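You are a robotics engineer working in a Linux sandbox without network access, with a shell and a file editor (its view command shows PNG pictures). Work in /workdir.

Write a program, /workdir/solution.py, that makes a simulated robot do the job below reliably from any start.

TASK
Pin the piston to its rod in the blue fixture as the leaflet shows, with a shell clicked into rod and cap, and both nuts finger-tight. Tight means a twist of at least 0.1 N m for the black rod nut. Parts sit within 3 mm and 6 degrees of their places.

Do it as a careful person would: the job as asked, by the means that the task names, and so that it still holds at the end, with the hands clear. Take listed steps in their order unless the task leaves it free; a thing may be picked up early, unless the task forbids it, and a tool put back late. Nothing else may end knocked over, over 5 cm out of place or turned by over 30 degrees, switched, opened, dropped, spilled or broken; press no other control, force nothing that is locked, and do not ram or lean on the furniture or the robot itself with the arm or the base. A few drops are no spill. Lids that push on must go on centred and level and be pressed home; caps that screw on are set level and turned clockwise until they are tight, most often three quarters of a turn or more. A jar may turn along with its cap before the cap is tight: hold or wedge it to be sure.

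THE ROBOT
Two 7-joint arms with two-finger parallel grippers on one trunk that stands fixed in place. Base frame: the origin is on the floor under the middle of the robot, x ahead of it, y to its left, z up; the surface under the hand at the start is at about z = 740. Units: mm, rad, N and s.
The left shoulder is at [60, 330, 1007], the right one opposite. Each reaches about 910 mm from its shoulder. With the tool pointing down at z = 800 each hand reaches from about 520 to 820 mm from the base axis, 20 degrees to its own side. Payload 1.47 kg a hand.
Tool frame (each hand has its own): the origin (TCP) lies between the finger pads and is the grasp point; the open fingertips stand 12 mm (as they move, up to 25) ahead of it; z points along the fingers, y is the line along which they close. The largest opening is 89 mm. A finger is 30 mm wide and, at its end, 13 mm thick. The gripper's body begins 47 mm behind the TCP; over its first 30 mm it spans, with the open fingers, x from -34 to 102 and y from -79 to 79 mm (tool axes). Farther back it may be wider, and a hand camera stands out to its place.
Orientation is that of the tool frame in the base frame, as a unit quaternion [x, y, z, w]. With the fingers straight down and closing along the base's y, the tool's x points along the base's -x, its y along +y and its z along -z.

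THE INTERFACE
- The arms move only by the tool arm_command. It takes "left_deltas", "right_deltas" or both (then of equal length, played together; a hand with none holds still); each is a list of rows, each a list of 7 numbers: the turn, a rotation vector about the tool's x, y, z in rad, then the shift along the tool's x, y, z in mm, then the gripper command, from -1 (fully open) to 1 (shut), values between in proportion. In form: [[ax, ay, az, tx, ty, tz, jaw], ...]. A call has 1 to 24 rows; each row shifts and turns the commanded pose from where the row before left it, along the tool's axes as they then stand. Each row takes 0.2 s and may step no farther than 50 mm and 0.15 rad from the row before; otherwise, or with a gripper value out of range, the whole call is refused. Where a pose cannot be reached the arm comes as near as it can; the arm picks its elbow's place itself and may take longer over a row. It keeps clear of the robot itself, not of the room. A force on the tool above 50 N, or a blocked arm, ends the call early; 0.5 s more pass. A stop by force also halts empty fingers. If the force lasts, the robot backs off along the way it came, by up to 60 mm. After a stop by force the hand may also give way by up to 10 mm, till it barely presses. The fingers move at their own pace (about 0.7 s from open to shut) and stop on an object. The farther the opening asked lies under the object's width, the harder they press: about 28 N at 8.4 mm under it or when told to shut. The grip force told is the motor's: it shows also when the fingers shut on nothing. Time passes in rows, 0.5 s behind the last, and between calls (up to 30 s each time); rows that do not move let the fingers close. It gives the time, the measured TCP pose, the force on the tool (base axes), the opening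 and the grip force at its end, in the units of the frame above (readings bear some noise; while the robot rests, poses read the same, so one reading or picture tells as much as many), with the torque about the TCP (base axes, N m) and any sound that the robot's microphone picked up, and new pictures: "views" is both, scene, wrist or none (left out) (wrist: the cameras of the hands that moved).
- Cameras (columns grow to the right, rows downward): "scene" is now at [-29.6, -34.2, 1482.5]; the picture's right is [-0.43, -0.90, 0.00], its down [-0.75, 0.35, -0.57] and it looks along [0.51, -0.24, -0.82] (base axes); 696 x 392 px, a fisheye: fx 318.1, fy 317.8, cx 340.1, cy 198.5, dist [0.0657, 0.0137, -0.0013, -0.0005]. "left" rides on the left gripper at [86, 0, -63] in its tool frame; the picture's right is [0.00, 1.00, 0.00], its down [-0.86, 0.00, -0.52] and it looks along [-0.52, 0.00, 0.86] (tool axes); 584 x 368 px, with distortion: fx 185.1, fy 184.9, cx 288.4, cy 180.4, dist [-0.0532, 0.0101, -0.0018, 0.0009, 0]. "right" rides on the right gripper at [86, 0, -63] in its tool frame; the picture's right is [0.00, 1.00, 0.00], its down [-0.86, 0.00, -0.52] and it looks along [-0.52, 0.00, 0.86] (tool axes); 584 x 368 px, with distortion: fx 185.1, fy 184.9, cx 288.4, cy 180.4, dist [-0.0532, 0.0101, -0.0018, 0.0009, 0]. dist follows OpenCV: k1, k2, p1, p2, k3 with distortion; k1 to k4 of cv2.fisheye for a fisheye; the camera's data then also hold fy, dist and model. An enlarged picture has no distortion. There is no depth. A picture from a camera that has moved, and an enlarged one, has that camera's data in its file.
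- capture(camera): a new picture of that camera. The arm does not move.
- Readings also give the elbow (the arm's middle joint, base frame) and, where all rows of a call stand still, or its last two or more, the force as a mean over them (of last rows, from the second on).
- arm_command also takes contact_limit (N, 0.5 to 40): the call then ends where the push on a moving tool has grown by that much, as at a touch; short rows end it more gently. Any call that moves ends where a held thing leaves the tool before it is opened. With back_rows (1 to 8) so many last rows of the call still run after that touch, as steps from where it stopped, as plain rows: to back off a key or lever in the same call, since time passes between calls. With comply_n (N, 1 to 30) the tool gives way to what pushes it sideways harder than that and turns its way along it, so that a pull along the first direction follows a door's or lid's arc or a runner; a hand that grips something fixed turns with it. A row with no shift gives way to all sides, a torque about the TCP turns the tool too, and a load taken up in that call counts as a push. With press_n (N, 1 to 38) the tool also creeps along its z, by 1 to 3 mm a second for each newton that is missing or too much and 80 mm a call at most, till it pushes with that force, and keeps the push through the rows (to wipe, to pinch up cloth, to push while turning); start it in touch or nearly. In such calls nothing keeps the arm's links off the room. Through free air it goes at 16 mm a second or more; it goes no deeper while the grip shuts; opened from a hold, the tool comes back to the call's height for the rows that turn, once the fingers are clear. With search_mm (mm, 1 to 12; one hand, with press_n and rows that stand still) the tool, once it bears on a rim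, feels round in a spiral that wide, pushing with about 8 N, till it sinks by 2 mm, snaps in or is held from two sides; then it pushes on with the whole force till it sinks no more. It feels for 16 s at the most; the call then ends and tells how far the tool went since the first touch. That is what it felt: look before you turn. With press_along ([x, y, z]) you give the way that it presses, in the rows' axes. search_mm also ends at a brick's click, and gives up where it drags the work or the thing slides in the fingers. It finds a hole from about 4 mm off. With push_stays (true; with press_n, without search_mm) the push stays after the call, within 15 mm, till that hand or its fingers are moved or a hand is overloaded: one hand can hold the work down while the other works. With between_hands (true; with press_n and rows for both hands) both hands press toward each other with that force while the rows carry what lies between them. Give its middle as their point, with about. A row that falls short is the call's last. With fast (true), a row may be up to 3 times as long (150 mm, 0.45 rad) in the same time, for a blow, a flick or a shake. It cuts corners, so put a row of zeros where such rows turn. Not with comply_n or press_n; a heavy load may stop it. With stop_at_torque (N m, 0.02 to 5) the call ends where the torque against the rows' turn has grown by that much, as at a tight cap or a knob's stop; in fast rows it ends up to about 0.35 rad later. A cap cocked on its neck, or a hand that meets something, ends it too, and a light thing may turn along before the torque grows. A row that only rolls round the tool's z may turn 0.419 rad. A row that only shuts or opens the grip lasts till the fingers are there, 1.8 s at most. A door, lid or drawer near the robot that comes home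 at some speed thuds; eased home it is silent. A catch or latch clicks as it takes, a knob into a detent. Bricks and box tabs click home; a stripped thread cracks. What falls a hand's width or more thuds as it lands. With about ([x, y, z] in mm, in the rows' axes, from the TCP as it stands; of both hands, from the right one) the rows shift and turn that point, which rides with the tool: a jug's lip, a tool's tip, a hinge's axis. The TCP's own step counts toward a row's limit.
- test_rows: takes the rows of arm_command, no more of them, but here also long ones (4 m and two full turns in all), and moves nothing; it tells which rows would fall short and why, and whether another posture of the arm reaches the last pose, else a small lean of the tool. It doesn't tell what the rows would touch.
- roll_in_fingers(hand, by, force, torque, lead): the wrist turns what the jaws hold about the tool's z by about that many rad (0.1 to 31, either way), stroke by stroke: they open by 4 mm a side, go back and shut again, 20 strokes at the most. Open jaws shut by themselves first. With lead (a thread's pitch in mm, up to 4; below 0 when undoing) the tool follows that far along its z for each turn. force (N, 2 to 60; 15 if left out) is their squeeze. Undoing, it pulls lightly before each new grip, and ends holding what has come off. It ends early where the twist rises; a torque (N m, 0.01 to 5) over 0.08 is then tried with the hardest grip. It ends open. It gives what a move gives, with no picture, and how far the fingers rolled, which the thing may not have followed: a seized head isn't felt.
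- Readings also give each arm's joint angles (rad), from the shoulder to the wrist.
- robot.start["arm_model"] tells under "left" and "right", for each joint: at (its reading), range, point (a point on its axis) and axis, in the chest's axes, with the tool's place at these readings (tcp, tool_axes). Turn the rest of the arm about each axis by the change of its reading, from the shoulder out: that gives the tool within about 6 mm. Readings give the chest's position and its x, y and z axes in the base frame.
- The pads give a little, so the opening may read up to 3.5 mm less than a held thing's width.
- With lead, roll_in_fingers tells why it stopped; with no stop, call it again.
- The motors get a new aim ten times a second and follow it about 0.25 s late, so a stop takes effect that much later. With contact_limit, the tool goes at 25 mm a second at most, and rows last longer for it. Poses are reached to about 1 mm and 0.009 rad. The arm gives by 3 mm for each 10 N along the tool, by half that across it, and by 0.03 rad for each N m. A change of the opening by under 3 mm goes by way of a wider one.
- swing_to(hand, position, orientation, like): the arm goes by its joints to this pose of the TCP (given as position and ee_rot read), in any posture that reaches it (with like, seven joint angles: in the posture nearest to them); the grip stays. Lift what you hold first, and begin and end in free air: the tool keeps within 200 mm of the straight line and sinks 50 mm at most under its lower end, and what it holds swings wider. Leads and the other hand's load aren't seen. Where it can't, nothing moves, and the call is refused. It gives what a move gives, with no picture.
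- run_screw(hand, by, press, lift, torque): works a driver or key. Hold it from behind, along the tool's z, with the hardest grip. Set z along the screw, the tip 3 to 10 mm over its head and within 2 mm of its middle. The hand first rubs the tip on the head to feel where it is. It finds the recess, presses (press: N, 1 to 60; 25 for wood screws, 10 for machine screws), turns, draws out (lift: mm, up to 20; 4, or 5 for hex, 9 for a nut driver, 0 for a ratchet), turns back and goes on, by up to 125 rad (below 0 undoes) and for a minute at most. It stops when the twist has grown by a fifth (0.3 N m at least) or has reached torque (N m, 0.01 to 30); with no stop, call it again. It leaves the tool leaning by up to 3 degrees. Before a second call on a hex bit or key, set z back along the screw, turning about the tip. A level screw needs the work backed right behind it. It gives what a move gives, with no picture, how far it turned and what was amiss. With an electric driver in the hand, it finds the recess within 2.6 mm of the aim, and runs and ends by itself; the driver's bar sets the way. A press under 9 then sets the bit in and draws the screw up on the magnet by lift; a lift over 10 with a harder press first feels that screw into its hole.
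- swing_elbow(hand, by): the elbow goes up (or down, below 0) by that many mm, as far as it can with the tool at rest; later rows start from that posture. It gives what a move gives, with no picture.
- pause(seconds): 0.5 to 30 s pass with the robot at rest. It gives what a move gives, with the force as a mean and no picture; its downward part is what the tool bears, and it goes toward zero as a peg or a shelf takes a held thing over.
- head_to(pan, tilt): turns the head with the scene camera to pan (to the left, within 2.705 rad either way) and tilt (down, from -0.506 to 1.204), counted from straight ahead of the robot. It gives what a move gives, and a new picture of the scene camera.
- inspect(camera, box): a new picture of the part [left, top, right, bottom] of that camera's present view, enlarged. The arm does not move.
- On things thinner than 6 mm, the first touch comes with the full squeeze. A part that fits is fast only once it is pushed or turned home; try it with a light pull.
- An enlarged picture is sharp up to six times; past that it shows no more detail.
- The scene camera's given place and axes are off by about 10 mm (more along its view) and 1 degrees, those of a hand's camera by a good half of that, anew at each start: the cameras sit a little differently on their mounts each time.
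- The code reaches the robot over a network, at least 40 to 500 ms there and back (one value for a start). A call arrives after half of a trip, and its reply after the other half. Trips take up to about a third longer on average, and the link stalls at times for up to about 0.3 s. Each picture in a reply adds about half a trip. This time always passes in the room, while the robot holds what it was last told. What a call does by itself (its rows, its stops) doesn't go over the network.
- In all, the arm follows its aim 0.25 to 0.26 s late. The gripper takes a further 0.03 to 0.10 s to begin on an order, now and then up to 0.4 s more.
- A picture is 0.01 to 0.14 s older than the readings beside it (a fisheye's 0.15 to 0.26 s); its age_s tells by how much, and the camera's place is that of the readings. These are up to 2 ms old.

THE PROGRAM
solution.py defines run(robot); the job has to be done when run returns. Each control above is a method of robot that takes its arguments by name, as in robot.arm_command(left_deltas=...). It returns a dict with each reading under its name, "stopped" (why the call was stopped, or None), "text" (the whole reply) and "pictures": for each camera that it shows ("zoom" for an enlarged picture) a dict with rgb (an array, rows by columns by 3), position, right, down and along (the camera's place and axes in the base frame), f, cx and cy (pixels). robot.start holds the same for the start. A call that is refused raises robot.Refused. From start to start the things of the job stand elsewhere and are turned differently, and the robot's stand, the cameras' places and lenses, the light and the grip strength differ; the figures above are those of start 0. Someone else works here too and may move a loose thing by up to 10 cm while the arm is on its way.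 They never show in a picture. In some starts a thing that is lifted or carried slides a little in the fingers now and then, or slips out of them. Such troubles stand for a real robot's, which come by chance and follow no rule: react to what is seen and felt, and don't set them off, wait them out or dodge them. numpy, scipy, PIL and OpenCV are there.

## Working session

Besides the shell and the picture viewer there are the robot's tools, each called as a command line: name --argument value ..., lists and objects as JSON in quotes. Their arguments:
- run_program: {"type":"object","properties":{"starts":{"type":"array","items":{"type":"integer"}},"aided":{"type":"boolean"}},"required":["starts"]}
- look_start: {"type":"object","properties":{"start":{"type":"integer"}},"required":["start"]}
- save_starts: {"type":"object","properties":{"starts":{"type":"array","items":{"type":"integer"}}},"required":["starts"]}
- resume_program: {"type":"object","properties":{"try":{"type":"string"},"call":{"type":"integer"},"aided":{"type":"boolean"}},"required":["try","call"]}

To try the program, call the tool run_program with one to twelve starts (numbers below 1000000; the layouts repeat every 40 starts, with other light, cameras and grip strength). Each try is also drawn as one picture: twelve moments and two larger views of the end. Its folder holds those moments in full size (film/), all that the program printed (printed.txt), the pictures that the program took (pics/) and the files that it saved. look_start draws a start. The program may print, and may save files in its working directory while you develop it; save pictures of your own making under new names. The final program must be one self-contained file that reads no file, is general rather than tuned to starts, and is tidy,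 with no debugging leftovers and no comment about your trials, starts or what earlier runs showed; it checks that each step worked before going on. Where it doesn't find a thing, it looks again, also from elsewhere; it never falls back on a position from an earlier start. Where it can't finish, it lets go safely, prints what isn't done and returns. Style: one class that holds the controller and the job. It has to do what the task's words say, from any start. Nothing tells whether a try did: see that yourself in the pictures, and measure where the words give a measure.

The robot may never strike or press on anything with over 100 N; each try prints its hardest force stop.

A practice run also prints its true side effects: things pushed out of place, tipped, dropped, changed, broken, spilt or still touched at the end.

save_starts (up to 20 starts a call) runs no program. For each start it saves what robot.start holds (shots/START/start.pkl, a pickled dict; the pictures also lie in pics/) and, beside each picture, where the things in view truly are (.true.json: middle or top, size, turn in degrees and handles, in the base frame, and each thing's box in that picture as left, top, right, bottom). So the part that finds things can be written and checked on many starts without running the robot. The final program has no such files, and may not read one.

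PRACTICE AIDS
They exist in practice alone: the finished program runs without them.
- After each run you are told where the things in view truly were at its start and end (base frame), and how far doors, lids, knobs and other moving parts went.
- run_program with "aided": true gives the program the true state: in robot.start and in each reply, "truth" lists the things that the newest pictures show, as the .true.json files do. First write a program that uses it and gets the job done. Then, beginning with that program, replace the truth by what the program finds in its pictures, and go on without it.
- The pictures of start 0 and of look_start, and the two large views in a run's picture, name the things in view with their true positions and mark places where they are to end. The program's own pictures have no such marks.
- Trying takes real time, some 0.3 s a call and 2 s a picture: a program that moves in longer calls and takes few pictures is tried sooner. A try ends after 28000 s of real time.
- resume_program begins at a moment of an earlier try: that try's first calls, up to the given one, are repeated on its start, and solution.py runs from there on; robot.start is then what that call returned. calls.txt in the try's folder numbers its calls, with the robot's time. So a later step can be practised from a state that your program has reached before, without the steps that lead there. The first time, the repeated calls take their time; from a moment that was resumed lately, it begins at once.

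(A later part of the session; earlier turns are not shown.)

```bash
cd /workdir && cat src/e_job.py
```

```text
# ---------------------------------------------------------------- the job

PARKED = shift(380, 380, 1100)
ROBOT_ITSELF = blocks([block(-90, 40, -50, 50, 700, 1600), block(-100, 500, 250, 480, 1050, 1450),
                       block(-50, 150, 240, 420, 700, 1300), block(-100, 160, -500, 500, 600, 740)])
LITTER = blocks([block(-290, 125, -227, 320, 0, 40)])
LANE = blocks([block(-200, 0, -45, 45, 0, 40)])
OVER_MAT, BOWS = (-120, 50, 120), ((0, 0), (0.6, 0), (0, 60), (0.6, 60), (0, 130), (1, 130))
STANDOFF, LIFT, TRIES = 65, 40, 10
TIGHT = 0.2     # N m
LOOKOUTS = (-190, 30), (-120, -110), (-120, 150), (-250, 0)
TILES = [[(x, y, 0) for x in xs for y in ys] for xs, ys in (
    ((-290, -60), (-215, 80)), ((-290, -60), (20, 320)), ((-110, 125), (-215, 80)), ((-110, 125), (20, 320)),
    ((105, 260), (-215, 320)))]
ON_TABLE, IN_HAND, SLID = (4, 4, 0.3, 0.2, 0.2, 5), (0.4, 0.3, 0.4, 0.4, 0.6, 0.4), (2, 0.4, 2, 2, 4, 2)
HUNG = (0.8, 1, 0.15, 0.1, 0.3, 0.6)
SEATS = dict(   # where a part comes from, its play on the way, and how far off it may sit; in mm and degrees
    piston=((-56, 0, 0), (2, 2, 0.2, 0.2, 0.2, 3), (2, 2.5, 2, 2, 2, 4)),
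    rod=((0, 0, 20), (1, 1.5, 0.5, 0.5, 0.7, 1), (3, 3, 2, 2, 2, 4)),
    pin=((-20, 0, 0), (3, 1, 1, 0.1, 1, 1), (9, 3, 3, 9, 5, 5)),
    cap=((0, 0, -35), (1, 1, 1, 1, 1, 1), (2.5, 2.5, 2, 2.5, 4, 4)))
WAYS_UP = [(turn(Z, azimuth) @ turn(Y, tilt))[:3, Z] for azimuth, tilt in
           ((0, 0), (180, 37), (90, 37), (-90, 37), (-45, 45), (135, 20), (-135, 20), (90, 9), (180, 90))]


def rows_along(corners, step, jaw):
    poses = densify(np.array([corners]), step, 0.13)[0]
    return [[*np.roll(untwist(inv(a) @ b), 3).tolist(), jaw] for a, b in zip(poses, poses[1:])]


def lowering(poses):
    """Paths that lower a part to these poses."""
    return np.stack([shift(z=LIFT) @ poses, poses], 1)


class PistonJob:
    """Drives the right arm through the leaflet's steps. Whatever goes wrong in a step raises RuntimeError."""

    def __init__(self, robot):
        self.robot, self.reply = robot, robot.start
        self.arm = make_arm(robot.start)
        self.lens = robot.start['pictures']['right']
        self.correction = np.eye(4)     # from the camera's given pose to its true one
        self.biases = []                # from the tool's reading to its pose in each picture
        self.aimed = self.tool()        # where the tool comes to rest under the present command
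        self.jaw = -1.0
        self.way_out = []               # poses by which the hand leaves the work that it is at
        self.bench = None               # pose of the fixture
        self.surveyed = False           # whether all that lies on the table is known
        self.backgrounds = {}           # how the bench looked from each lookout at first, without the parts
        self.held = self.grip = None
        self.snapped = False
        self.mishaps = 0                # in the present step
        self.random = np.random.default_rng(0)
        kinds = dict(piston=piston_kind(), rod=rod_kind(), pin=pin_kind(), cap=cap_kind(), shell=shell_kind(),
                     nut=nut_kind())
        self.parts = [Record(number=number, name=name, kind=kinds[name], pose=None, in_hand=None, place=None)
                      for number, name in enumerate(('piston', 'rod', 'cap', 'pin', 'shell', 'shell', 'nut', 'nut'))]
        self.piston, self.rod, self.cap, self.pin = self.parts[:4]

    # ------------------------------------------------------------ controller

    def call(self, control, **arguments):
        reply = getattr(self.robot, control)(**arguments)
        self.reply = {**self.reply, **reply}
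        self.snapped |= 'snap' in reply['text']
        return reply

    def act(self, control, **arguments):
        """Moves the robot and watches the load; tells why the move was stopped, if it was."""
        reply = self.call(control, **arguments)
        self.aimed = self.tool()
        if self.held and (self.gap() < self.grip.width - 5 or 'left the tool' in reply['text']
                          or 'thud' in reply['text']):
            raise RuntimeError(f'the {self.held.name} has slipped')
        return reply['stopped']

    def reading(self, hand='right'):
        return frame(self.reply[f'{hand}_position'], Rotation.from_quat(self.reply[f'{hand}_ee_rot']).as_matrix())

    def bias(self):
        return np.median(self.biases or [np.zeros(6)], 0)

    def tool(self):
        return compound(self.bias(), self.reading())

    def joints(self):
        return np.array(self.reply['right_joint angles'])

    def gap(self):
        return float(np.clip(self.reply['right_finger_gap'], 0, WIDEST))

    def send(self, rows, hand='right', **options):
        for first in range(0, len(rows), 24):
            stopped = self.act('arm_command', **{f'{hand}_deltas': rows[first:first + 24]}, **options)
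            if stopped:
                return stopped
        return None

    def go(self, corners, step, **options):
        """Goes straight from corner to corner. After slow moves the reading's scatter is averaged out."""
        stopped = self.send(rows_along([self.aimed, *corners], step, self.jaw), **options)
        error = untwist(inv(corners[-1]) @ self.tool())
        if not stopped and step < 6 and norm(error[:3]) < 1.6:
            self.aimed = corners[-1] @ twist(0.4 * error)
        return stopped

    def move(self, *corners, step=40):
        """Goes through the corners and makes sure of arriving."""
        for _ in range(2):
            stopped = self.go(corners, step)
            distance, angle = offset(self.tool(), corners[-1])
            if stopped or distance > 25:
                raise RuntimeError(f'a move ended {distance:.0f} mm short ({stopped})')
            if distance < 5 and angle < 2:
                return
            corners = corners[-1:]
        raise RuntimeError('the arm does not reach its aim')

    def glide(self, target):
        """Goes straight to a target, the last bit in short legs that take out the arm's lag."""
        way = densify(np.array([[self.aimed, target]]), 1)[0]
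        for short, step in ((7, 12), (3.5, 4), (0, 4)):
            if short == 0 or len(way) > short + 2:
                self.move(way[-1 - int(short)], step=step)

    def feel(self, target, limit, step=1.5):
        """Goes gently toward the target; tells whether a touch ended the move."""
        return bool(self.go([target], step, contact_limit=limit))

    def press(self, direction, force, seconds, **options):
        along = (np.array(direction, float) @ self.tool()[:3, :3]).tolist()
        self.send([[0, 0, 0, 0, 0, 0, self.jaw]] * round(5 * seconds), press_n=force, press_along=along, **options)

    def set_gap(self, gap):
        self.jaw, aimed = float(np.clip(1 - 2 * gap / WIDEST, -1, 1)), self.aimed
        self.send([[0, 0, 0, 0, 0, 0, self.jaw]])
        if offset(aimed, self.aimed)[0] < 1.6:
            self.aimed = aimed

    def swing(self, *postures):
        """Goes by the joints through the postures, in pieces so short that the robot cannot choose another way."""
        for start, end in zip([self.joints(), *postures], postures):
            change = abs((end - start) * (1, 1, 1, 1, 1, 1, 0.6)).max()
            for joints in np.linspace(start, end, int(change / 0.3 + 0.75) + 1)[1:]:
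                pose = forward(self.arm, joints[None])[0][0]
                try:
                    stopped = self.act('swing_to', hand='right', position=pose[:3, 3].tolist(), like=joints.tolist(),
                                       orientation=Rotation.from_matrix(pose[:3, :3]).as_quat().tolist())
                except self.robot.Refused:
                    stopped = self.go([pose], 20)
                if stopped or abs(self.joints() - joints).max() > 1.2:
                    raise RuntimeError(f'a swing went astray ({stopped})')

    # ------------------------------------------------------------ finding a way

    def furniture(self):
        return [(SURROUNDINGS, self.bench), (FIXTURE.boxes, self.bench), (PIN_HOLDER.boxes, self.bench @ HOLDER),
                (ROBOT_ITSELF, np.eye(4))]

    def obstacles(self, without=(), aloft=False):
        """All that the hand must keep clear of; aloft, or before a survey, that is all low on the table."""
        parts = [(part.kind.boxes, part.pose) for part in self.parts
                 if part.pose is not None and part is not self.held and part not in without]
        return gather(self.furniture() + parts + [(LITTER, self.bench)] * (aloft or not self.surveyed))

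    def hand_and_load(self):
        load = [(self.held.kind.boxes, self.held.in_hand)] if self.held else []
        return gather([(hand_boxes(round(self.gap())), np.eye(4)), *load])

    def in_free_air(self, poses, margin):
        """Whether the hand and its load are clear of everything, and the load is over the table's free part."""
        free = clearance(poses, self.hand_and_load(), self.obstacles(aloft=True), far=margin + 1) > margin
        x, y, _ = np.moveaxis(apply(inv(self.bench), poses[..., :3, 3]), -1, 0)
        return free & (x > MAT[0] + 15) & (y < MAT[3] + 15) if self.held else free

    def gateways(self, pose, joints, margin):
        """Places in free air to which straight ways lead from a pose, with their joint angles and distances."""
        lengths, fixed = np.arange(0, 241, 10), self.obstacles()
        righting = np.cross(pose[:3, Z], (0, 0, -1)) / 150
        steps = [np.r_[direction, 0, 0, 0] for direction in (-pose[:3, Z], *WAYS_UP)]
        steps += [np.r_[direction, righting] for direction in WAYS_UP[:3]]
        ways = np.array([[compound(length * step, pose) for length in lengths] for step in steps])
        track, kept = follow(self.arm, np.tile(joints, (len(ways), 1)), ways)
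        margins, room = ease(self.arm, track, fixed), clearance(ways, self.hand_and_load(), fixed, far=6)
        kept &= (margins > np.minimum(margins[..., :1], 0) - 0.1).all(0) & (room > room[:, :1] - 2)
        free = np.logical_and.accumulate(kept, 1) & (margins[:2].min(0) > 0) & self.in_free_air(ways, margin + 4)
        free &= np.cumsum(free, 1) % 5 == 1
        free[1:, 0] = False
        return ways[free], track[free], lengths[free.nonzero()[1]]

    def passable(self, tracks, margin, by_rows=False):
        """Which of these dense tracks of joint angles the arm can run through with its load."""
        good = ease(self.arm, tracks, self.obstacles())[:3 if by_rows else 2].min((0, 2)) > 0
        for some in (np.s_[3::6], np.s_[:]):
            if good.any():
                tools = forward(self.arm, tracks[good, some].reshape(-1, 7))[0]
                good[good] = self.in_free_air(tools, margin).reshape(good.sum(), -1).all(1)
        return good

    def swingable(self, corners, margin):
        """Which of these series of postures the arm can swing through."""
        return self.passable(filled_in(corners), margin)

    def crossable(self, outs, ins, starts, ends, margin):
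        """Between which pairs of poses straight rows lead from the one posture to the other."""
        tracks, kept = follow(self.arm, starts, densify(np.stack([outs, ins], 1), 15, 0.08))
        good = np.flatnonzero(kept.all(1) & (abs(tracks[:, -1] - ends).max(1) < 0.2))
        return good[self.passable(tracks[good], margin, by_rows=True)] if len(good) else good

    def hazard(self, corners):
        """The length of each series of postures; with a load, weighted by how far it would fall or go astray."""
        tracks = filled_in(corners, 18)
        steps = norm(np.diff(tracks, axis=1), axis=2)
        if self.held:
            loads = inv(self.bench) @ forward(self.arm, tracks[:, 1:].reshape(-1, 7))[0] @ self.held.in_hand
            x, y, z = (loads[:, :3] @ np.r_[self.held.kind.middle, 1]).T
            steps *= (z + 2 * np.hypot(x - x.clip(-210, -50), y - y.clip(-60, 120))).reshape(steps.shape) ** 2
        return steps.sum(1)

    def detour(self, start, end, inward, margin):
        """Postures through which the arm can swing from start to end in a roundabout way; None if none are found."""
        first, last = forward(self.arm, np.array([start, end]))[0][:, :3, 3]
        found = []
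        for spread in (0.15, 0.4, 0.8, 0.4):
            shares, pulls = self.random.uniform((0.2, 0), (0.8, 1.5), (120, 1, 2)).transpose(2, 0, 1)
            vias = start + shares * (end - start) + self.random.normal(0, spread, (120, 7))
            aims = forward(self.arm, vias)[0]
            aims[:, :3, 3] = first + shares * (last - first) + pulls * inward + self.random.normal(0, 70, (120, 3))
            vias = pursue(self.arm, vias, aims, 4)[0]
            vias = vias[ease(self.arm, vias, self.obstacles()).min(0) > 0.3]
            near, far = (vias[self.swingable(np.stack([joints + 0 * vias, vias], 1), margin)]
                         for joints in (start, end)) if len(vias) else ((), ())
            series = np.array([(start, one, other, end) for one in near[:30] for other in far[:30]])
            if len(series):
                series = series[np.argsort(self.hazard(series))[:60]]
                found += list(series[self.swingable(series, margin)][:1])
            if found and not self.held:
                break
        return found[self.hazard(np.array(found)).argmin()] if found else None

    def tightened(self, corners, margin):
        """Bends a series of postures bit by bit to lessen its hazard for the load."""
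        if not self.held:
            return corners
        corners = filled_in(corners[None], 6)[0]
        shares = np.linspace(0, 1, len(corners))[:, None]
        for spread in np.geomspace(0.25, 0.05, 30):
            peaks, widths = self.random.uniform((0, 0.1), (1, 0.5), (200, 1, 1, 2)).transpose(3, 0, 1, 2)
            bumps = np.exp(-((shares - peaks) / widths) ** 2) * (shares % 1 > 0)
            trials = corners + bumps * self.random.normal(0, spread, (200, 1, 7))
            trials[0] = corners
            order = np.argsort(self.hazard(trials))
            trials = trials[order[:order.argmin() + 1][:50:3]]
            corners = next(iter(trials[self.swingable(trials, margin)]), corners)
        return corners

    def route(self, target, joints, margin):
        """A way to the target: the gateways out and in, and the postures between them unless rows lead across."""
        outs, starts, away = self.gateways(self.tool(), self.joints(), margin)
        ins, ends, back = self.gateways(target, joints, margin)
        length = away[:, None] + 0.5 * norm(outs[:, None, :3, 3] - ins[:, :3, 3], axis=2) + back
        pairs = np.array(np.unravel_index(np.argsort(length, axis=None), length.shape))
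        point = apply(self.held.in_hand, self.held.kind.middle) if self.held else np.zeros(3)
        inward = apply(self.bench, OVER_MAT) - (self.tool() + target)[:3, 3] / 2
        for rank, bow in enumerate([*BOWS, None] if self.held else [None, *BOWS]):
            for first in range(0, min(length.size, 160), 20):
                i, j = pairs[:, first:first + 20]
                for k in self.crossable(outs[i], ins[j], starts[i], ends[j], margin) if rank == 0 else ():
                    return outs[i[k]], ins[j[k]], []
                series = np.stack([starts[i], ends[j]], 1) if bow is None else bent_swings(
                    self.arm, starts[i], ends[j], point, bow[0] * inward + (0, 0, bow[1]))
                for k in np.flatnonzero(self.swingable(series, margin)):
                    return outs[i[k]], ins[j[k]], self.tightened(series[k], margin) if rank else series[k]
        for i, j in pairs.T[:length.size // 2 + 1:length.size // 10 + 1]:
            corners = self.detour(starts[i], ends[j], inward, margin)
            if corners is not None:
                return outs[i], ins[j], self.tightened(corners, margin)
        return None

    def travel(self, target, joints):
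        """Brings the hand through free air to the target, arriving in the given posture."""
        step = 25 if self.held else 40
        for margin in (14, 14, 10, 10, 6):
            found = self.route(target, joints, margin)
            if not found:
                continue
            out, gateway, postures = found
            if not len(postures):
                self.move(out, gateway, target, step=step)
                return
            if offset(self.tool(), out)[0] > 4:
                self.move(out, step=step)
            self.swing(*postures)
            if max(offset(self.tool(), target)) > 4:
                self.move(target, step=step)
            return
        raise RuntimeError('no clear way leads there')

    # ------------------------------------------------------------ looking

    def take(self, reply, camera):
        view = make_view(reply['pictures'][camera], self.correction, self.gap())
        reading, before = self.reading(), self.bias()
        self.biases.append(untwist(frame(view.tool[:3, 3] - reading[:3, 3], view.tool[:3, :3] @ reading[:3, :3].T)))
        self.aimed = compound(self.bias() - before, self.aimed)
        return view

    def look(self, points, margin=8):
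        """An enlarged picture that holds the points, with so many mm around them."""
        lens = self.lens
        wide = Record(camera=self.tool() @ CAMERA @ self.correction, f=lens['f'], centre=(lens['cx'], lens['cy']),
                      bend=lens['dist'])
        pixels, size = project(wide, points), np.array(lens['rgb'].shape[1::-1])
        half = np.maximum(np.ptp(pixels, axis=0) / 2 + margin * magnification(wide, np.mean(points, 0)), size / 14)
        half = np.minimum(half, size / 2 - 1)
        middle = np.clip((pixels.min(0) + pixels.max(0)) / 2, half, size - 1 - half)
        box = np.r_[middle - half, middle + half].round().astype(int).tolist()
        return self.take(self.call('inspect', camera='right', box=box), 'zoom')

    def face(self, point, stances):
        """Points the camera at a place from the first easy one of the (azimuth, tilt, distance) stances."""
        poses = np.array([frame(point, (hand_axes(azimuth, tilt) @ CAMERA)[:3, :3]) @ shift(z=-distance) @ inv(CAMERA)
                          for azimuth, tilt, distance in stances])
        fixed = self.obstacles()
        cost, joints = best_postures(self.arm, poses[:, None], fixed, self.joints())
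        cost += 0.3 * np.arange(len(poses))
        cost[clearance(poses, self.hand_and_load(), fixed) < 19] = np.inf
        if np.isfinite(cost.min()):
            self.travel(poses[cost.argmin()], joints[cost.argmin()])
        return np.isfinite(cost.min())

    def screens(self, view, without=()):
        """What may hide a part in this view."""
        things = [(finger_shapes(view.gap).whole, view.tool), (FIXTURE.shape, self.bench),
                  (PIN_HOLDER.shape, self.bench @ HOLDER)]
        for part in self.parts:
            pose = view.tool @ part.in_hand if part is self.held else part.pose
            if pose is not None and part not in without:
                things.append((part.kind.shape, pose))
        return things

    # ------------------------------------------------------------ getting ready

    def park_left_arm(self):
        start = self.reading('left')
        for _ in range(2):
            self.send(rows_along([self.reading('left'), frame(PARKED[:3, 3], start[:3, :3])], 45, -1.0), hand='left')
            if self.reading('left')[Y, 3] > PARKED[Y, 3] - 30:
                return
        raise RuntimeError('the left arm does not get out of the way')

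    def find_bench(self):
        view = make_view(self.lens, self.correction, WIDEST)
        for x, y in ((0, 0), (60, 60), (-60, 60), (0, 60)):
            if x or y:
                self.move(shift(x, y) @ self.tool())
                view = self.take(self.call('capture', camera='right'), 'right')
            self.bench = find_mat(view)
            if self.bench is not None:
                return
        raise RuntimeError('the mat with the fixture is not to be seen')

    def sight_fixture(self):
        """Fits the fixture, wherever the camera's error puts it in the picture."""
        view = self.look(apply(self.bench, FIXTURE.shape.points), margin=22)
        screens = [(finger_shapes(view.gap).whole, view.tool)]
        pose, _ = slide(view, FIXTURE.shape, self.bench, 35, screens)
        result = fit([view], FIXTURE.shape, pose, (15, 15, 15, 2, 2, 2), lambda _: screens, basis=pose,
                     reaches=(5, 3.5, 2.5, 1.6, 1, 0.7))
        return view, result

    def sight_fingers(self):
        shapes = finger_shapes(round(self.gap(), 1))
        view = self.look(apply(self.tool(), shapes.plates.points), margin=4)
        pose = view.camera @ inv(CAMERA @ self.correction)
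        pose, _ = slide(view, shapes.plates, pose, 4, [(shapes.links, pose)])
        return view, fit([view], shapes.plates, pose, (3, 3, 3, 0.3, 0.3, 0.3), lambda _: [(shapes.links, pose)],
                         basis=pose, reaches=(1.2, 0.8, 0.5, 0.4))

    def calibrate(self):
        """Finds the fixture and the camera's true place on the hand."""
        sightings, fingers, misfit = [], [], np.inf
        for azimuth, tilt in ((0, 45), (-60, 45), (-90, 15), (60, 15), (0, 5), (-30, 25), (30, 35), (-60, 0)):
            stances = [(azimuth * share, tilt + more, distance) for share in (1, 0.7) for more in (0, -10, 10)
                       for distance in (260, 310)]
            if not self.face(apply(self.bench, (0, 0, 70)), stances):
                continue
            view, result = self.sight_fixture()
            if result.share > 0.5:
                sightings = [(view, result), *(seen for seen in sightings if seen[1].share > 0.8 * result.share)]
                self.correction, self.bench, misfit = solve_camera(sightings, fingers, self.bench)
            if len(sightings) >= 5 and misfit < 2:
                break
        else:
            raise RuntimeError('the fixture cannot be measured')
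        for y in (40, 110, -30):
            self.face(apply(self.bench, (-110, y, 0)), [(0, 25, 230), (0, 10, 230), (-40, 20, 230)])
            for gap in (WIDEST, 30):
                self.set_gap(gap)
                view, result = self.sight_fingers()
                if result.share > 0.5:
                    fingers.append((view, result))
            self.set_gap(WIDEST)
            if fingers:
                break
        self.correction, self.bench, _ = solve_camera(sightings, fingers, self.bench)

    # ------------------------------------------------------------ finding the parts

    def find_parts(self, view, wanted):
        """Checks that the wanted parts lie where they were, and searches the view for those that do not."""
        maps, screens = colour_maps(view, self.bench), self.screens(view, without=wanted)
        holder = screens.pop(2)
        for shape, pose in screens:
            blank_out(maps, view, shape, pose)
        fixed, level = gather(self.furniture()), self.bench[Z, 3]

        def accept(part, results, enough=1.1):
            best = max(results, key=lambda result: result.merit, default=None)
            good = best and (best.share > enough or best.share > 0.6 and best.merit > 0.35)
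            part.pose = settled(part.kind, best.pose, level) if good else None
            if good:
                screens.append((part.kind.shape, part.pose))
                blank_out(maps, view, *screens[-1])

        screens.append(holder)
        for part in wanted:
            last = self.bench @ HOLDER @ shift(z=27.5) if part.pose is None and part.name == 'pin' else part.pose
            accept(part, [] if last is None else [judge(view, part.kind, last, maps, screens)], enough=0.85)
        blank_out(maps, view, *holder)
        for part in wanted:
            if part.pose is None:
                results = []
                for pose, unusual in candidates(view, part.kind, maps, screens, level):
                    if clearance(shift(z=4) @ pose, part.kind.boxes, fixed) > -5:
                        results.append(judge(view, part.kind, pose, maps, screens))
                        results[-1].merit *= 0.75 if unusual else 1
                accept(part, results)

    def hunt(self, part, views):
        """The pose of a part that has fallen onto or against something, from the lookouts' views; None if not found."""
        marks, unlike = [], [other for other in self.parts if other.kind.colour == 'steel' != part.kind.colour]
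        for lookout, view in views.items():
            maps, (fingers, *others) = colour_maps(view, self.bench), self.screens(view, without=unlike)
            news = dict(changed=changes(view, self.backgrounds.get(lookout, view), self.bench[Z, 3] + 40))
            for screen in (fingers, *others):
                blank_out(maps, view, *screen)
            for screen in (fingers, *others[2:]):
                blank_out(news, view, *screen)
            on_mat = np.where(maps[part.kind.colour], 1, -0.6 if part.kind.colour == 'copper' else maps['pale'])
            marks.append(np.where(maps['mat'], on_mat, news['changed']))
        views, fixed, results = list(views.values()), gather(self.furniture()), []
        for pose, cover in tumble(views, marks, part.kind, self.bench, self.random):
            result = fit(views, part.kind.shape, pose, (5, 5, 5, 10, 10, 10), self.screens,
                         reaches=(*np.geomspace(max(3, part.kind.size / 30), 2, 4), 1.3, 1))
            result.merit = result.share + 0.5 * cover
            if result.share > 0.5 and cover > 0.2 and clearance(result.pose, part.kind.boxes, fixed) > -12:
                results.append(result)
            if len(results) >= 5 and max(found.share for found in results) > 0.75:
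                break
        if not results:
            return None
        pose = max(results, key=lambda result: result.merit).pose
        return pose @ turn(X, -np.degrees(np.arctan2(pose[Z, Y], pose[Z, Z]))) if part.name == 'pin' else pose

    def overlook(self, x, y):
        return any(self.face(apply(self.bench, (x, y, 0)), [(0, tilt, distance)])
                   for distance in (450, 410, 370) for tilt in (15, 5))

    def survey(self):
        """Brings the places of the loose parts up to date, looking from elsewhere while one is missing.

        Gives those that do not lie properly on the table.
        """
        wanted, views = self.loose(seen=False), {}
        for lookout in LOOKOUTS:
            if (wanted or not self.backgrounds) and self.overlook(*lookout):
                self.set_gap(WIDEST)
                views[lookout] = join_views([self.look(apply(self.bench, tile), margin=0) for tile in TILES])
                self.find_parts(views[lookout], wanted)
                wanted = [part for part in wanted if part.pose is None]
        for part in wanted:
            part.pose = self.hunt(part, views)
        for lookout, view in views.items():
            if lookout not in self.backgrounds:
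                self.backgrounds[lookout] = without(view, self.screens(view)[3:])
        self.surveyed = True
        return [part for part in wanted if part.pose is not None]

    def loose(self, seen=True):
        return [part for part in self.parts if not part.place and (part.pose is not None or not seen)]

    def measure(self, part, spread, moves=(np.eye(4),), reach=6):
        """Fits a part from close by; spread tells how far it may be from where it is thought to be.

        Failing that it is sought within reach of where the moves take it, a held part's in the tool's axes.
        """
        held, shape = part is self.held, part.kind.shape
        extent = [self.load()] if held else [part.pose, *(part.pose @ move for move in moves)]
        view = self.look(np.concatenate([apply(pose, shape.points) for pose in extent]), margin=reach + 2)
        screens, plane = self.screens(view, without=[part]), None if held else np.eye(3)[Z]
        poses = [view.tool @ move @ part.in_hand if held else part.pose @ move for move in moves]
        slid = sorted((slide(view, shape, pose, reach, screens, plane) for pose in poses), key=lambda found: -found[1])
        starts = [(view.tool @ part.in_hand if held else part.pose, spread)]
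        starts += [(pose, SLID if held else spread) for pose, _ in slid[:6]]
        results = [fit([view], shape, *start, lambda _: screens, view.tool if held else None,
                       reaches=(2.5, 1.6, 1, 0.6, 0.4)) for start in starts]
        for result in results:
            result.share *= min(1, result.count / (0.4 * results[0].count + 1))
            result.in_hand = inv(view.tool) @ result.pose
        return max(results, key=lambda result: result.share + 0.06 * (result is results[0]))
```

```bash
cd /workdir && cat src/g_steps.py src/h_whole.py src/z_run.py
```

```text
    # ------------------------------------------------------------ fitting parts

    def placed(self, place):
        """The part that has been brought to a place, if any."""
        return next((part for part in self.parts if part.place == place), None)

    def spare(self, name):
        """A loose part of that name, if possible one that is in sight."""
        return min((part for part in self.loose(seen=False) if part.name == name), key=lambda part: part.pose is None)

    def fetch(self, part, place, path, grips=None, host=None):
        """Clears a path of loose things and brings the part to its start."""
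        paths = np.array([path])
        for other in [other for other in self.loose() if other not in (part, host) and
                      clearance(densify(paths, 15), part.kind.boxes, gather([(other.kind.boxes, other.pose)])).min() < 8]:
            self.clear_away(other)
        if part.place:
            self.take_back(part, path, grips)
        else:
            self.bring(part, paths, grips)
        self.check_grip()
        try:
            self.carry(paths)
        finally:
            if norm((self.load() - path[0])[:2, 3]) < 20:   # should it slip here, it may fall into its place
                part.place, part.pose = place, path[-1]
        self.check_grip()

    def insert(self, pose, along, mouth, enough):
        """Slides the held part along a direction to within enough of a pose.

        Where it meets the rim at the mouth, so far before that pose, it is tried again a little aside.
        """
        def left():
            return (pose - self.load())[:3, 3] @ along

        for up, aside in 1.4 * np.array([(0, 0), (1, 0), (-1, 0), (0, 1), (0, -1), (1, 1), (1, -1), (-1, 1), (-1, -1)]):
            target = frame(up * np.cross(along, pose[:3, Y]) + aside * pose[:3, Y]) @ pose
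            self.glide(self.aim(frame(-(mouth + 4) * along) @ target))
            if self.feel(self.aim(target), 5) and enough < left() < mouth - 4:
                self.feel(self.aim(target), 12)
            if left() < enough:
                return
            self.move(frame((left() - mouth - 4) * along) @ self.aimed, step=5)
            self.check_load()
            self.check_grip()
        raise RuntimeError(f'the {self.held.name} does not go in')

    def confirm(self, part, spread, moves):
        """Gives the pose of a part that was brought to its place; if it is not there, it counts as loose again."""
        seen = self.measure(part, spread, moves)
        if seen.share < 0.65:
            part.pose, part.place, self.surveyed = None, None, False
            raise RuntimeError(f'the {part.name} is not where it was set')
        return seen.pose

    def sits(self, part, seat):
        """Whether a look shows the part on its seat; it is sought all along its way in."""
        if not part.place:
            return False
        way_in, spread, limits = SEATS[part.name]
        stances = [(azimuth, tilt, distance) for distance in (210, 260) for tilt in (45, 30) for azimuth in (0, -25)]
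        self.face(apply(seat, part.kind.middle), stances)
        part.pose = seat
        part.pose = self.confirm(part, spread, densify(np.array([[np.eye(4), shift(*way_in)]]), 7)[0])
        error = abs(untwist(inv(seat) @ part.pose))
        return (np.r_[error[:3], np.degrees(error[3:])] < limits).all()

    def leave(self, part, seat):
        """Lets go of the part and makes sure that it sits."""
        self.release()
        self.back_off()
        if not self.sits(part, seat):
            raise RuntimeError(f'the {part.name} does not sit right')

    def join(self, host, part, pose):
        host.kind = joined(host.kind, part.kind, pose)
        self.parts.remove(part)

    # ------------------------------------------------------------ the leaflet's steps

    def make_room(self):
        """Moves aside the parts that could hardly be got at once the rod stands in the fixture."""
        loose = self.loose()
        self.parts += [Record(kind=part.kind, pose=self.bench @ seat) for part, seat in
                       ((self.piston, PISTON_SEAT), (self.rod, ROD_SEAT))]
        costs = [self.options(part, lowering(part.pose[None]), part.kind.grips, True, loose).cost for part in loose]
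        del self.parts[-2:]
        for part, cost in zip(loose, costs):
            if part.name in ('cap', 'shell', 'nut') and (cost < 11).sum() < 3:
                self.clear_away(part)
                self.survey()

    def seat_piston(self):
        piston, seat = self.piston, self.bench @ PISTON_SEAT
        if self.sits(piston, seat):
            return
        self.fetch(piston, 'at the stop', [seat @ shift(-75, 0, 42), seat @ shift(-62, 0, 2), seat @ shift(-1, 0, 1.5)])
        self.move(self.aim(seat @ shift(-62, 0, 2)), step=15)
        self.glide(self.aim(seat @ shift(-35, 0, 1.8)))
        self.feel(self.aim(seat @ shift(-5, 0, 1.8)), 12, step=4)
        self.feel(shift(z=-5) @ self.aimed, 3, step=1)
        self.feel(shift(x=12) @ self.aimed, 8, step=1)
        if offset(self.load(), seat)[0] > 6:
            raise RuntimeError('the piston does not come to its stop')
        self.leave(piston, seat)

    def seat_rod(self):
        rod, seat = self.rod, self.bench @ ROD_SEAT
        if self.sits(rod, seat):
            return
        if self.mishaps and not rod.place:
            self.seat_piston()
        self.fetch(rod, 'on the arms', [seat @ shift(-50, 0, 52), seat @ shift(0, 0, 45), seat])
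        self.move(self.aim(seat @ shift(0, 0, 45)), step=15)
        x, y, _ = apply(inv(seat), self.piston.pose[:3, 3])
        for aside in (0, 1.3, -1.3, 2.6, -2.6):
            lean = turn(Y, -np.degrees((x + aside) / ROD_LENGTH))
            self.glide(self.aim(seat @ shift(0, y / 2, 32) @ lean))
            if not self.feel(self.aim(seat @ shift(0, y / 2, 14) @ lean), 4):
                break
        self.feel(self.aim(seat @ shift(0, y / 2, -4) @ lean), 6)
        if offset(self.load(), seat)[0] > 3:
            self.check_load()
        if offset(self.load(), seat)[0] > 5:
            raise RuntimeError('the rod does not go down between the bosses')
        self.leave(rod, seat)

    def pin_seat(self):
        return frame(apply(self.piston.pose @ inv(PISTON_SEAT), PIN_SEAT[:3, 3]), self.bench[:3, :3])

    def seat_pin(self):
        pin, seat = self.pin, self.pin_seat() @ shift(-24)
        if self.sits(pin, seat):
            return
        self.fetch(pin, 'in the bore', [seat @ shift(-63, 0, 20), seat @ shift(-48), seat @ shift(-1)], 'end')
        self.move(self.aim(seat @ shift(-48)), step=15)
        self.insert(seat, seat[:3, X], mouth=34, enough=5)
        self.leave(pin, seat)

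    def push_pin(self):
        pin, seat = self.pin, self.pin_seat()
        push = self.approach(pin, [pin.pose @ shift(-12), seat @ shift(-6.5)], pin_pushes())
        self.glide(self.way_out[0])
        self.way_out.append(self.way_out[0] @ shift(z=-STANDOFF))
        self.feel(seat @ shift(6.5) @ push, 15)
        pushed = self.tool() @ inv(push)
        self.back_off()
        if apply(inv(seat), pushed[:3, 3])[X] < -4.5:
            raise RuntimeError('the pin does not go home')
        pin.pose = seat

    def set_shell(self, host, spread):
        shell, below = self.spare('shell'), host.pose
        self.fetch(shell, host.name, [below @ shift(z=70), below @ shift(z=6.5)], 'edges', host)
        host.pose = below
        self.locate(host, spread)
        self.glide(self.aim(host.pose @ shift(z=15)))
        self.snapped = False
        self.feel(self.aim(host.pose), 3, step=1)
        if offset(self.load(), host.pose)[0] > 12:
            raise RuntimeError(f'the shell does not go into the {host.name}')
        self.release()
        self.back_off()

    def click_shell(self, host, spread):
        """Sets a shell into the hollow of the rod or the cap and presses it home with the shut fingertips."""
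        if not self.placed(host.name):
            self.set_shell(host, spread)
        shell = self.placed(host.name)
        shell.pose = host.pose @ shift(z=1)
        press = self.approach(shell, lowering(host.pose[None])[0], presses(SHELL_DEPTH))
        self.locate(host, spread)
        shell.pose = host.pose @ shift(z=1)
        self.confirm(shell, (1, 1, 1, 5, 1, 1), [np.eye(4)])
        for force in (5, 8, 14, 20, 8, 30):
            self.glide(host.pose @ shift(z=8) @ press)
            self.feel(host.pose @ shift(z=-5 - force / 3) @ press, force)
            self.move(*self.way_out, step=15)
            self.locate(host, spread)
            if self.snapped:
                self.join(host, shell, np.eye(4))
                return
        raise RuntimeError(f'the shell has not clicked into the {host.name}')

    def line_rod(self):
        self.click_shell(self.rod, HUNG)

    def line_cap(self):
        cap = self.cap
        if cap.pose is None:
            raise RuntimeError('the cap is not to be seen')
        if not self.placed(cap.name):
            shell = self.spare('shell')
            edges = [grip for grip in shell.kind.grips if grip.name == 'edges']
            costs = [self.options(shell, lowering(shift(z=height) @ cap.pose[None]), grips).cost.min()
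                     for height, grips in ((6.5, edges), (0, presses(SHELL_DEPTH)))]
            if cap.pose[Z, Z] < 0.9 or max(costs) > 12:
                self.clear_away(cap)
                self.survey()
        self.click_shell(cap, ON_TABLE)

    def seat_cap(self):
        cap, rod = self.cap, self.rod
        if not self.sits(cap, rod.pose @ OVERTURNED):
            self.fetch(cap, 'on the studs', [shift(z=60) @ rod.pose @ OVERTURNED, rod.pose @ OVERTURNED])
            self.locate(rod, HUNG)
            self.insert(shift(z=-4) @ rod.pose @ OVERTURNED, -rod.pose[:3, Z], mouth=STUD_LENGTH + 4, enough=6.5)
            self.leave(cap, rod.pose @ OVERTURNED)
        self.join(rod, cap, OVERTURNED)

    def nut_seat(self, stud):
        return self.rod.pose @ shift(0, STUD_SPREAD if stud == 'left' else -STUD_SPREAD, CAP_HEIGHT)

    def set_nut(self, stud):
        """Slips a nut over the stud's tip, down to where the thread begins."""
        nut = self.spare('nut')
        self.fetch(nut, stud, [self.nut_seat(stud) @ shift(z=height) for height in (LIFT, THREAD)], 'flats')
        self.locate(self.rod, HUNG)
        start = self.nut_seat(stud) @ shift(z=THREAD)
        self.glide(self.aim(start @ shift(z=10)))
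        self.feel(self.aim(start @ shift(z=-4)), 2, step=1)
        if (self.load() - start)[Z, 3] > 2:
            self.press((0, 0, -1), 4, 0.6, search_mm=4)
            if (self.load() - start)[Z, 3] > 2.5:
                raise RuntimeError(f'the nut does not go onto the {stud} stud')
        self.release()
        self.back_off()
        nut.pose = start

    def settle_nut(self, stud):
        """Taps the stud's tip, so that a nut that has come to lie on it askew slides down."""
        tip = self.nut_seat(stud) @ shift(z=STUD_LENGTH - CAP_HEIGHT)
        press = self.approach(self.placed(stud), lowering(tip[None])[0], presses(0))
        self.feel(tip @ press, 3)
        self.back_off()

    def nut_height(self, stud):
        """How high the nut on this stud is seen above the cap."""
        moves = [shift(z=height) @ turn(Z, angle) for height in (0, -4, 4) for angle in (0, 20, 40)]
        return (self.confirm(self.placed(stud), (0.7, 0.7, 2, 0.3, 0.3, 20), moves) - self.nut_seat(stud))[Z, 3]

    def screw_nut(self, stud):
        """Runs a nut down its stud until the twist at the wrist shows that it is tight."""
        if not self.placed(stud):
            self.set_nut(stud)
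        elif self.mishaps:
            self.settle_nut(stud)
        nut, seat = self.placed(stud), self.nut_seat(stud)
        flats = [grip for grip in nut.kind.grips if grip.name == 'flats']
        grip = self.approach(nut, lowering(nut.pose[None])[0], flats)
        height = self.nut_height(stud)
        if abs(height - (nut.pose - seat)[Z, 3]) < 2.5:
            height = (nut.pose - seat)[Z, 3]
        self.glide(seat @ shift(z=height + 12) @ grip)
        for _ in range(6):
            if self.feel(seat @ shift(z=height) @ grip, 5):
                raise RuntimeError(f'the fingers met something on their way to the {stud} nut')
            self.act('roll_in_fingers', hand='right', by=min(18, (height + 1) * 2 * np.pi / PITCH), lead=PITCH,
                     torque=TIGHT)
            height = max(0.0, height - self.reply['fingers rolled'] * PITCH / (2 * np.pi))
            nut.pose, report = seat @ shift(z=height), self.reply['text']
            if 'stopped' in report:
                break
        self.set_gap(24)
        self.back_off()
        if self.nut_height(stud) > 2.5 or 'rose to the torque' not in report:
            raise RuntimeError(f'the {stud} nut is not tight')
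        nut.pose = seat

    # ------------------------------------------------------------ the whole job

    def get_ready(self):
        self.find_bench()
        self.park_left_arm()
        self.calibrate()

    def tidy_up(self):
        """Looks round, and lays parts that have fallen onto something back on the mat, the topmost first."""
        for _ in range(3):
            strays = self.survey()
            if not strays:
                return
            self.clear_away(max(strays, key=lambda part: apply(part.pose, part.kind.middle)[Z]), nested=False)

    def attempt(self, step):
        """Tries a step until it works, freeing the hand and looking round again after each mishap."""
        for self.mishaps in range(TRIES):
            try:
                if step != self.get_ready:
                    self.recover()
                    self.tidy_up()
                step()
                return True
            except (RuntimeError, ValueError, self.robot.Refused) as trouble:
                print(f'Trouble: {trouble}.')
                self.distrust_grip()
        return False

    def stand_clear(self):
        """Lets go of what is still held and lifts the hand well away from the work."""
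        for _ in range(3):
            try:
                self.recover()
                self.overlook(*LOOKOUTS[0])
                return
            except (RuntimeError, ValueError, self.robot.Refused) as trouble:
                print(f'Trouble: {trouble}.')
        self.held = None
        self.set_gap(WIDEST)

    def work(self):
        steps = {'finding the fixture': self.get_ready, 'making room': self.make_room,
                 'seating the piston': self.seat_piston,
                 'hanging the rod': self.seat_rod, 'setting the pin in': self.seat_pin,
                 'pushing the pin home': self.push_pin, "clicking in the rod's shell": self.line_rod,
                 "clicking in the cap's shell": self.line_cap, 'fitting the cap': self.seat_cap,
                 'tightening the left nut': lambda: self.screw_nut('left'),
                 'tightening the right nut': lambda: self.screw_nut('right'),
                 'checking the left nut': lambda: self.screw_nut('left')}
        left = list(steps)
        while left and self.attempt(steps[left[0]]):
            left.pop(0)
        if self.bench is not None:
            self.stand_clear()
        print(f"Not done: {', '.join(left)}." if left else 'The job is done.')


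def run(robot):
    PistonJob(robot).work()
```

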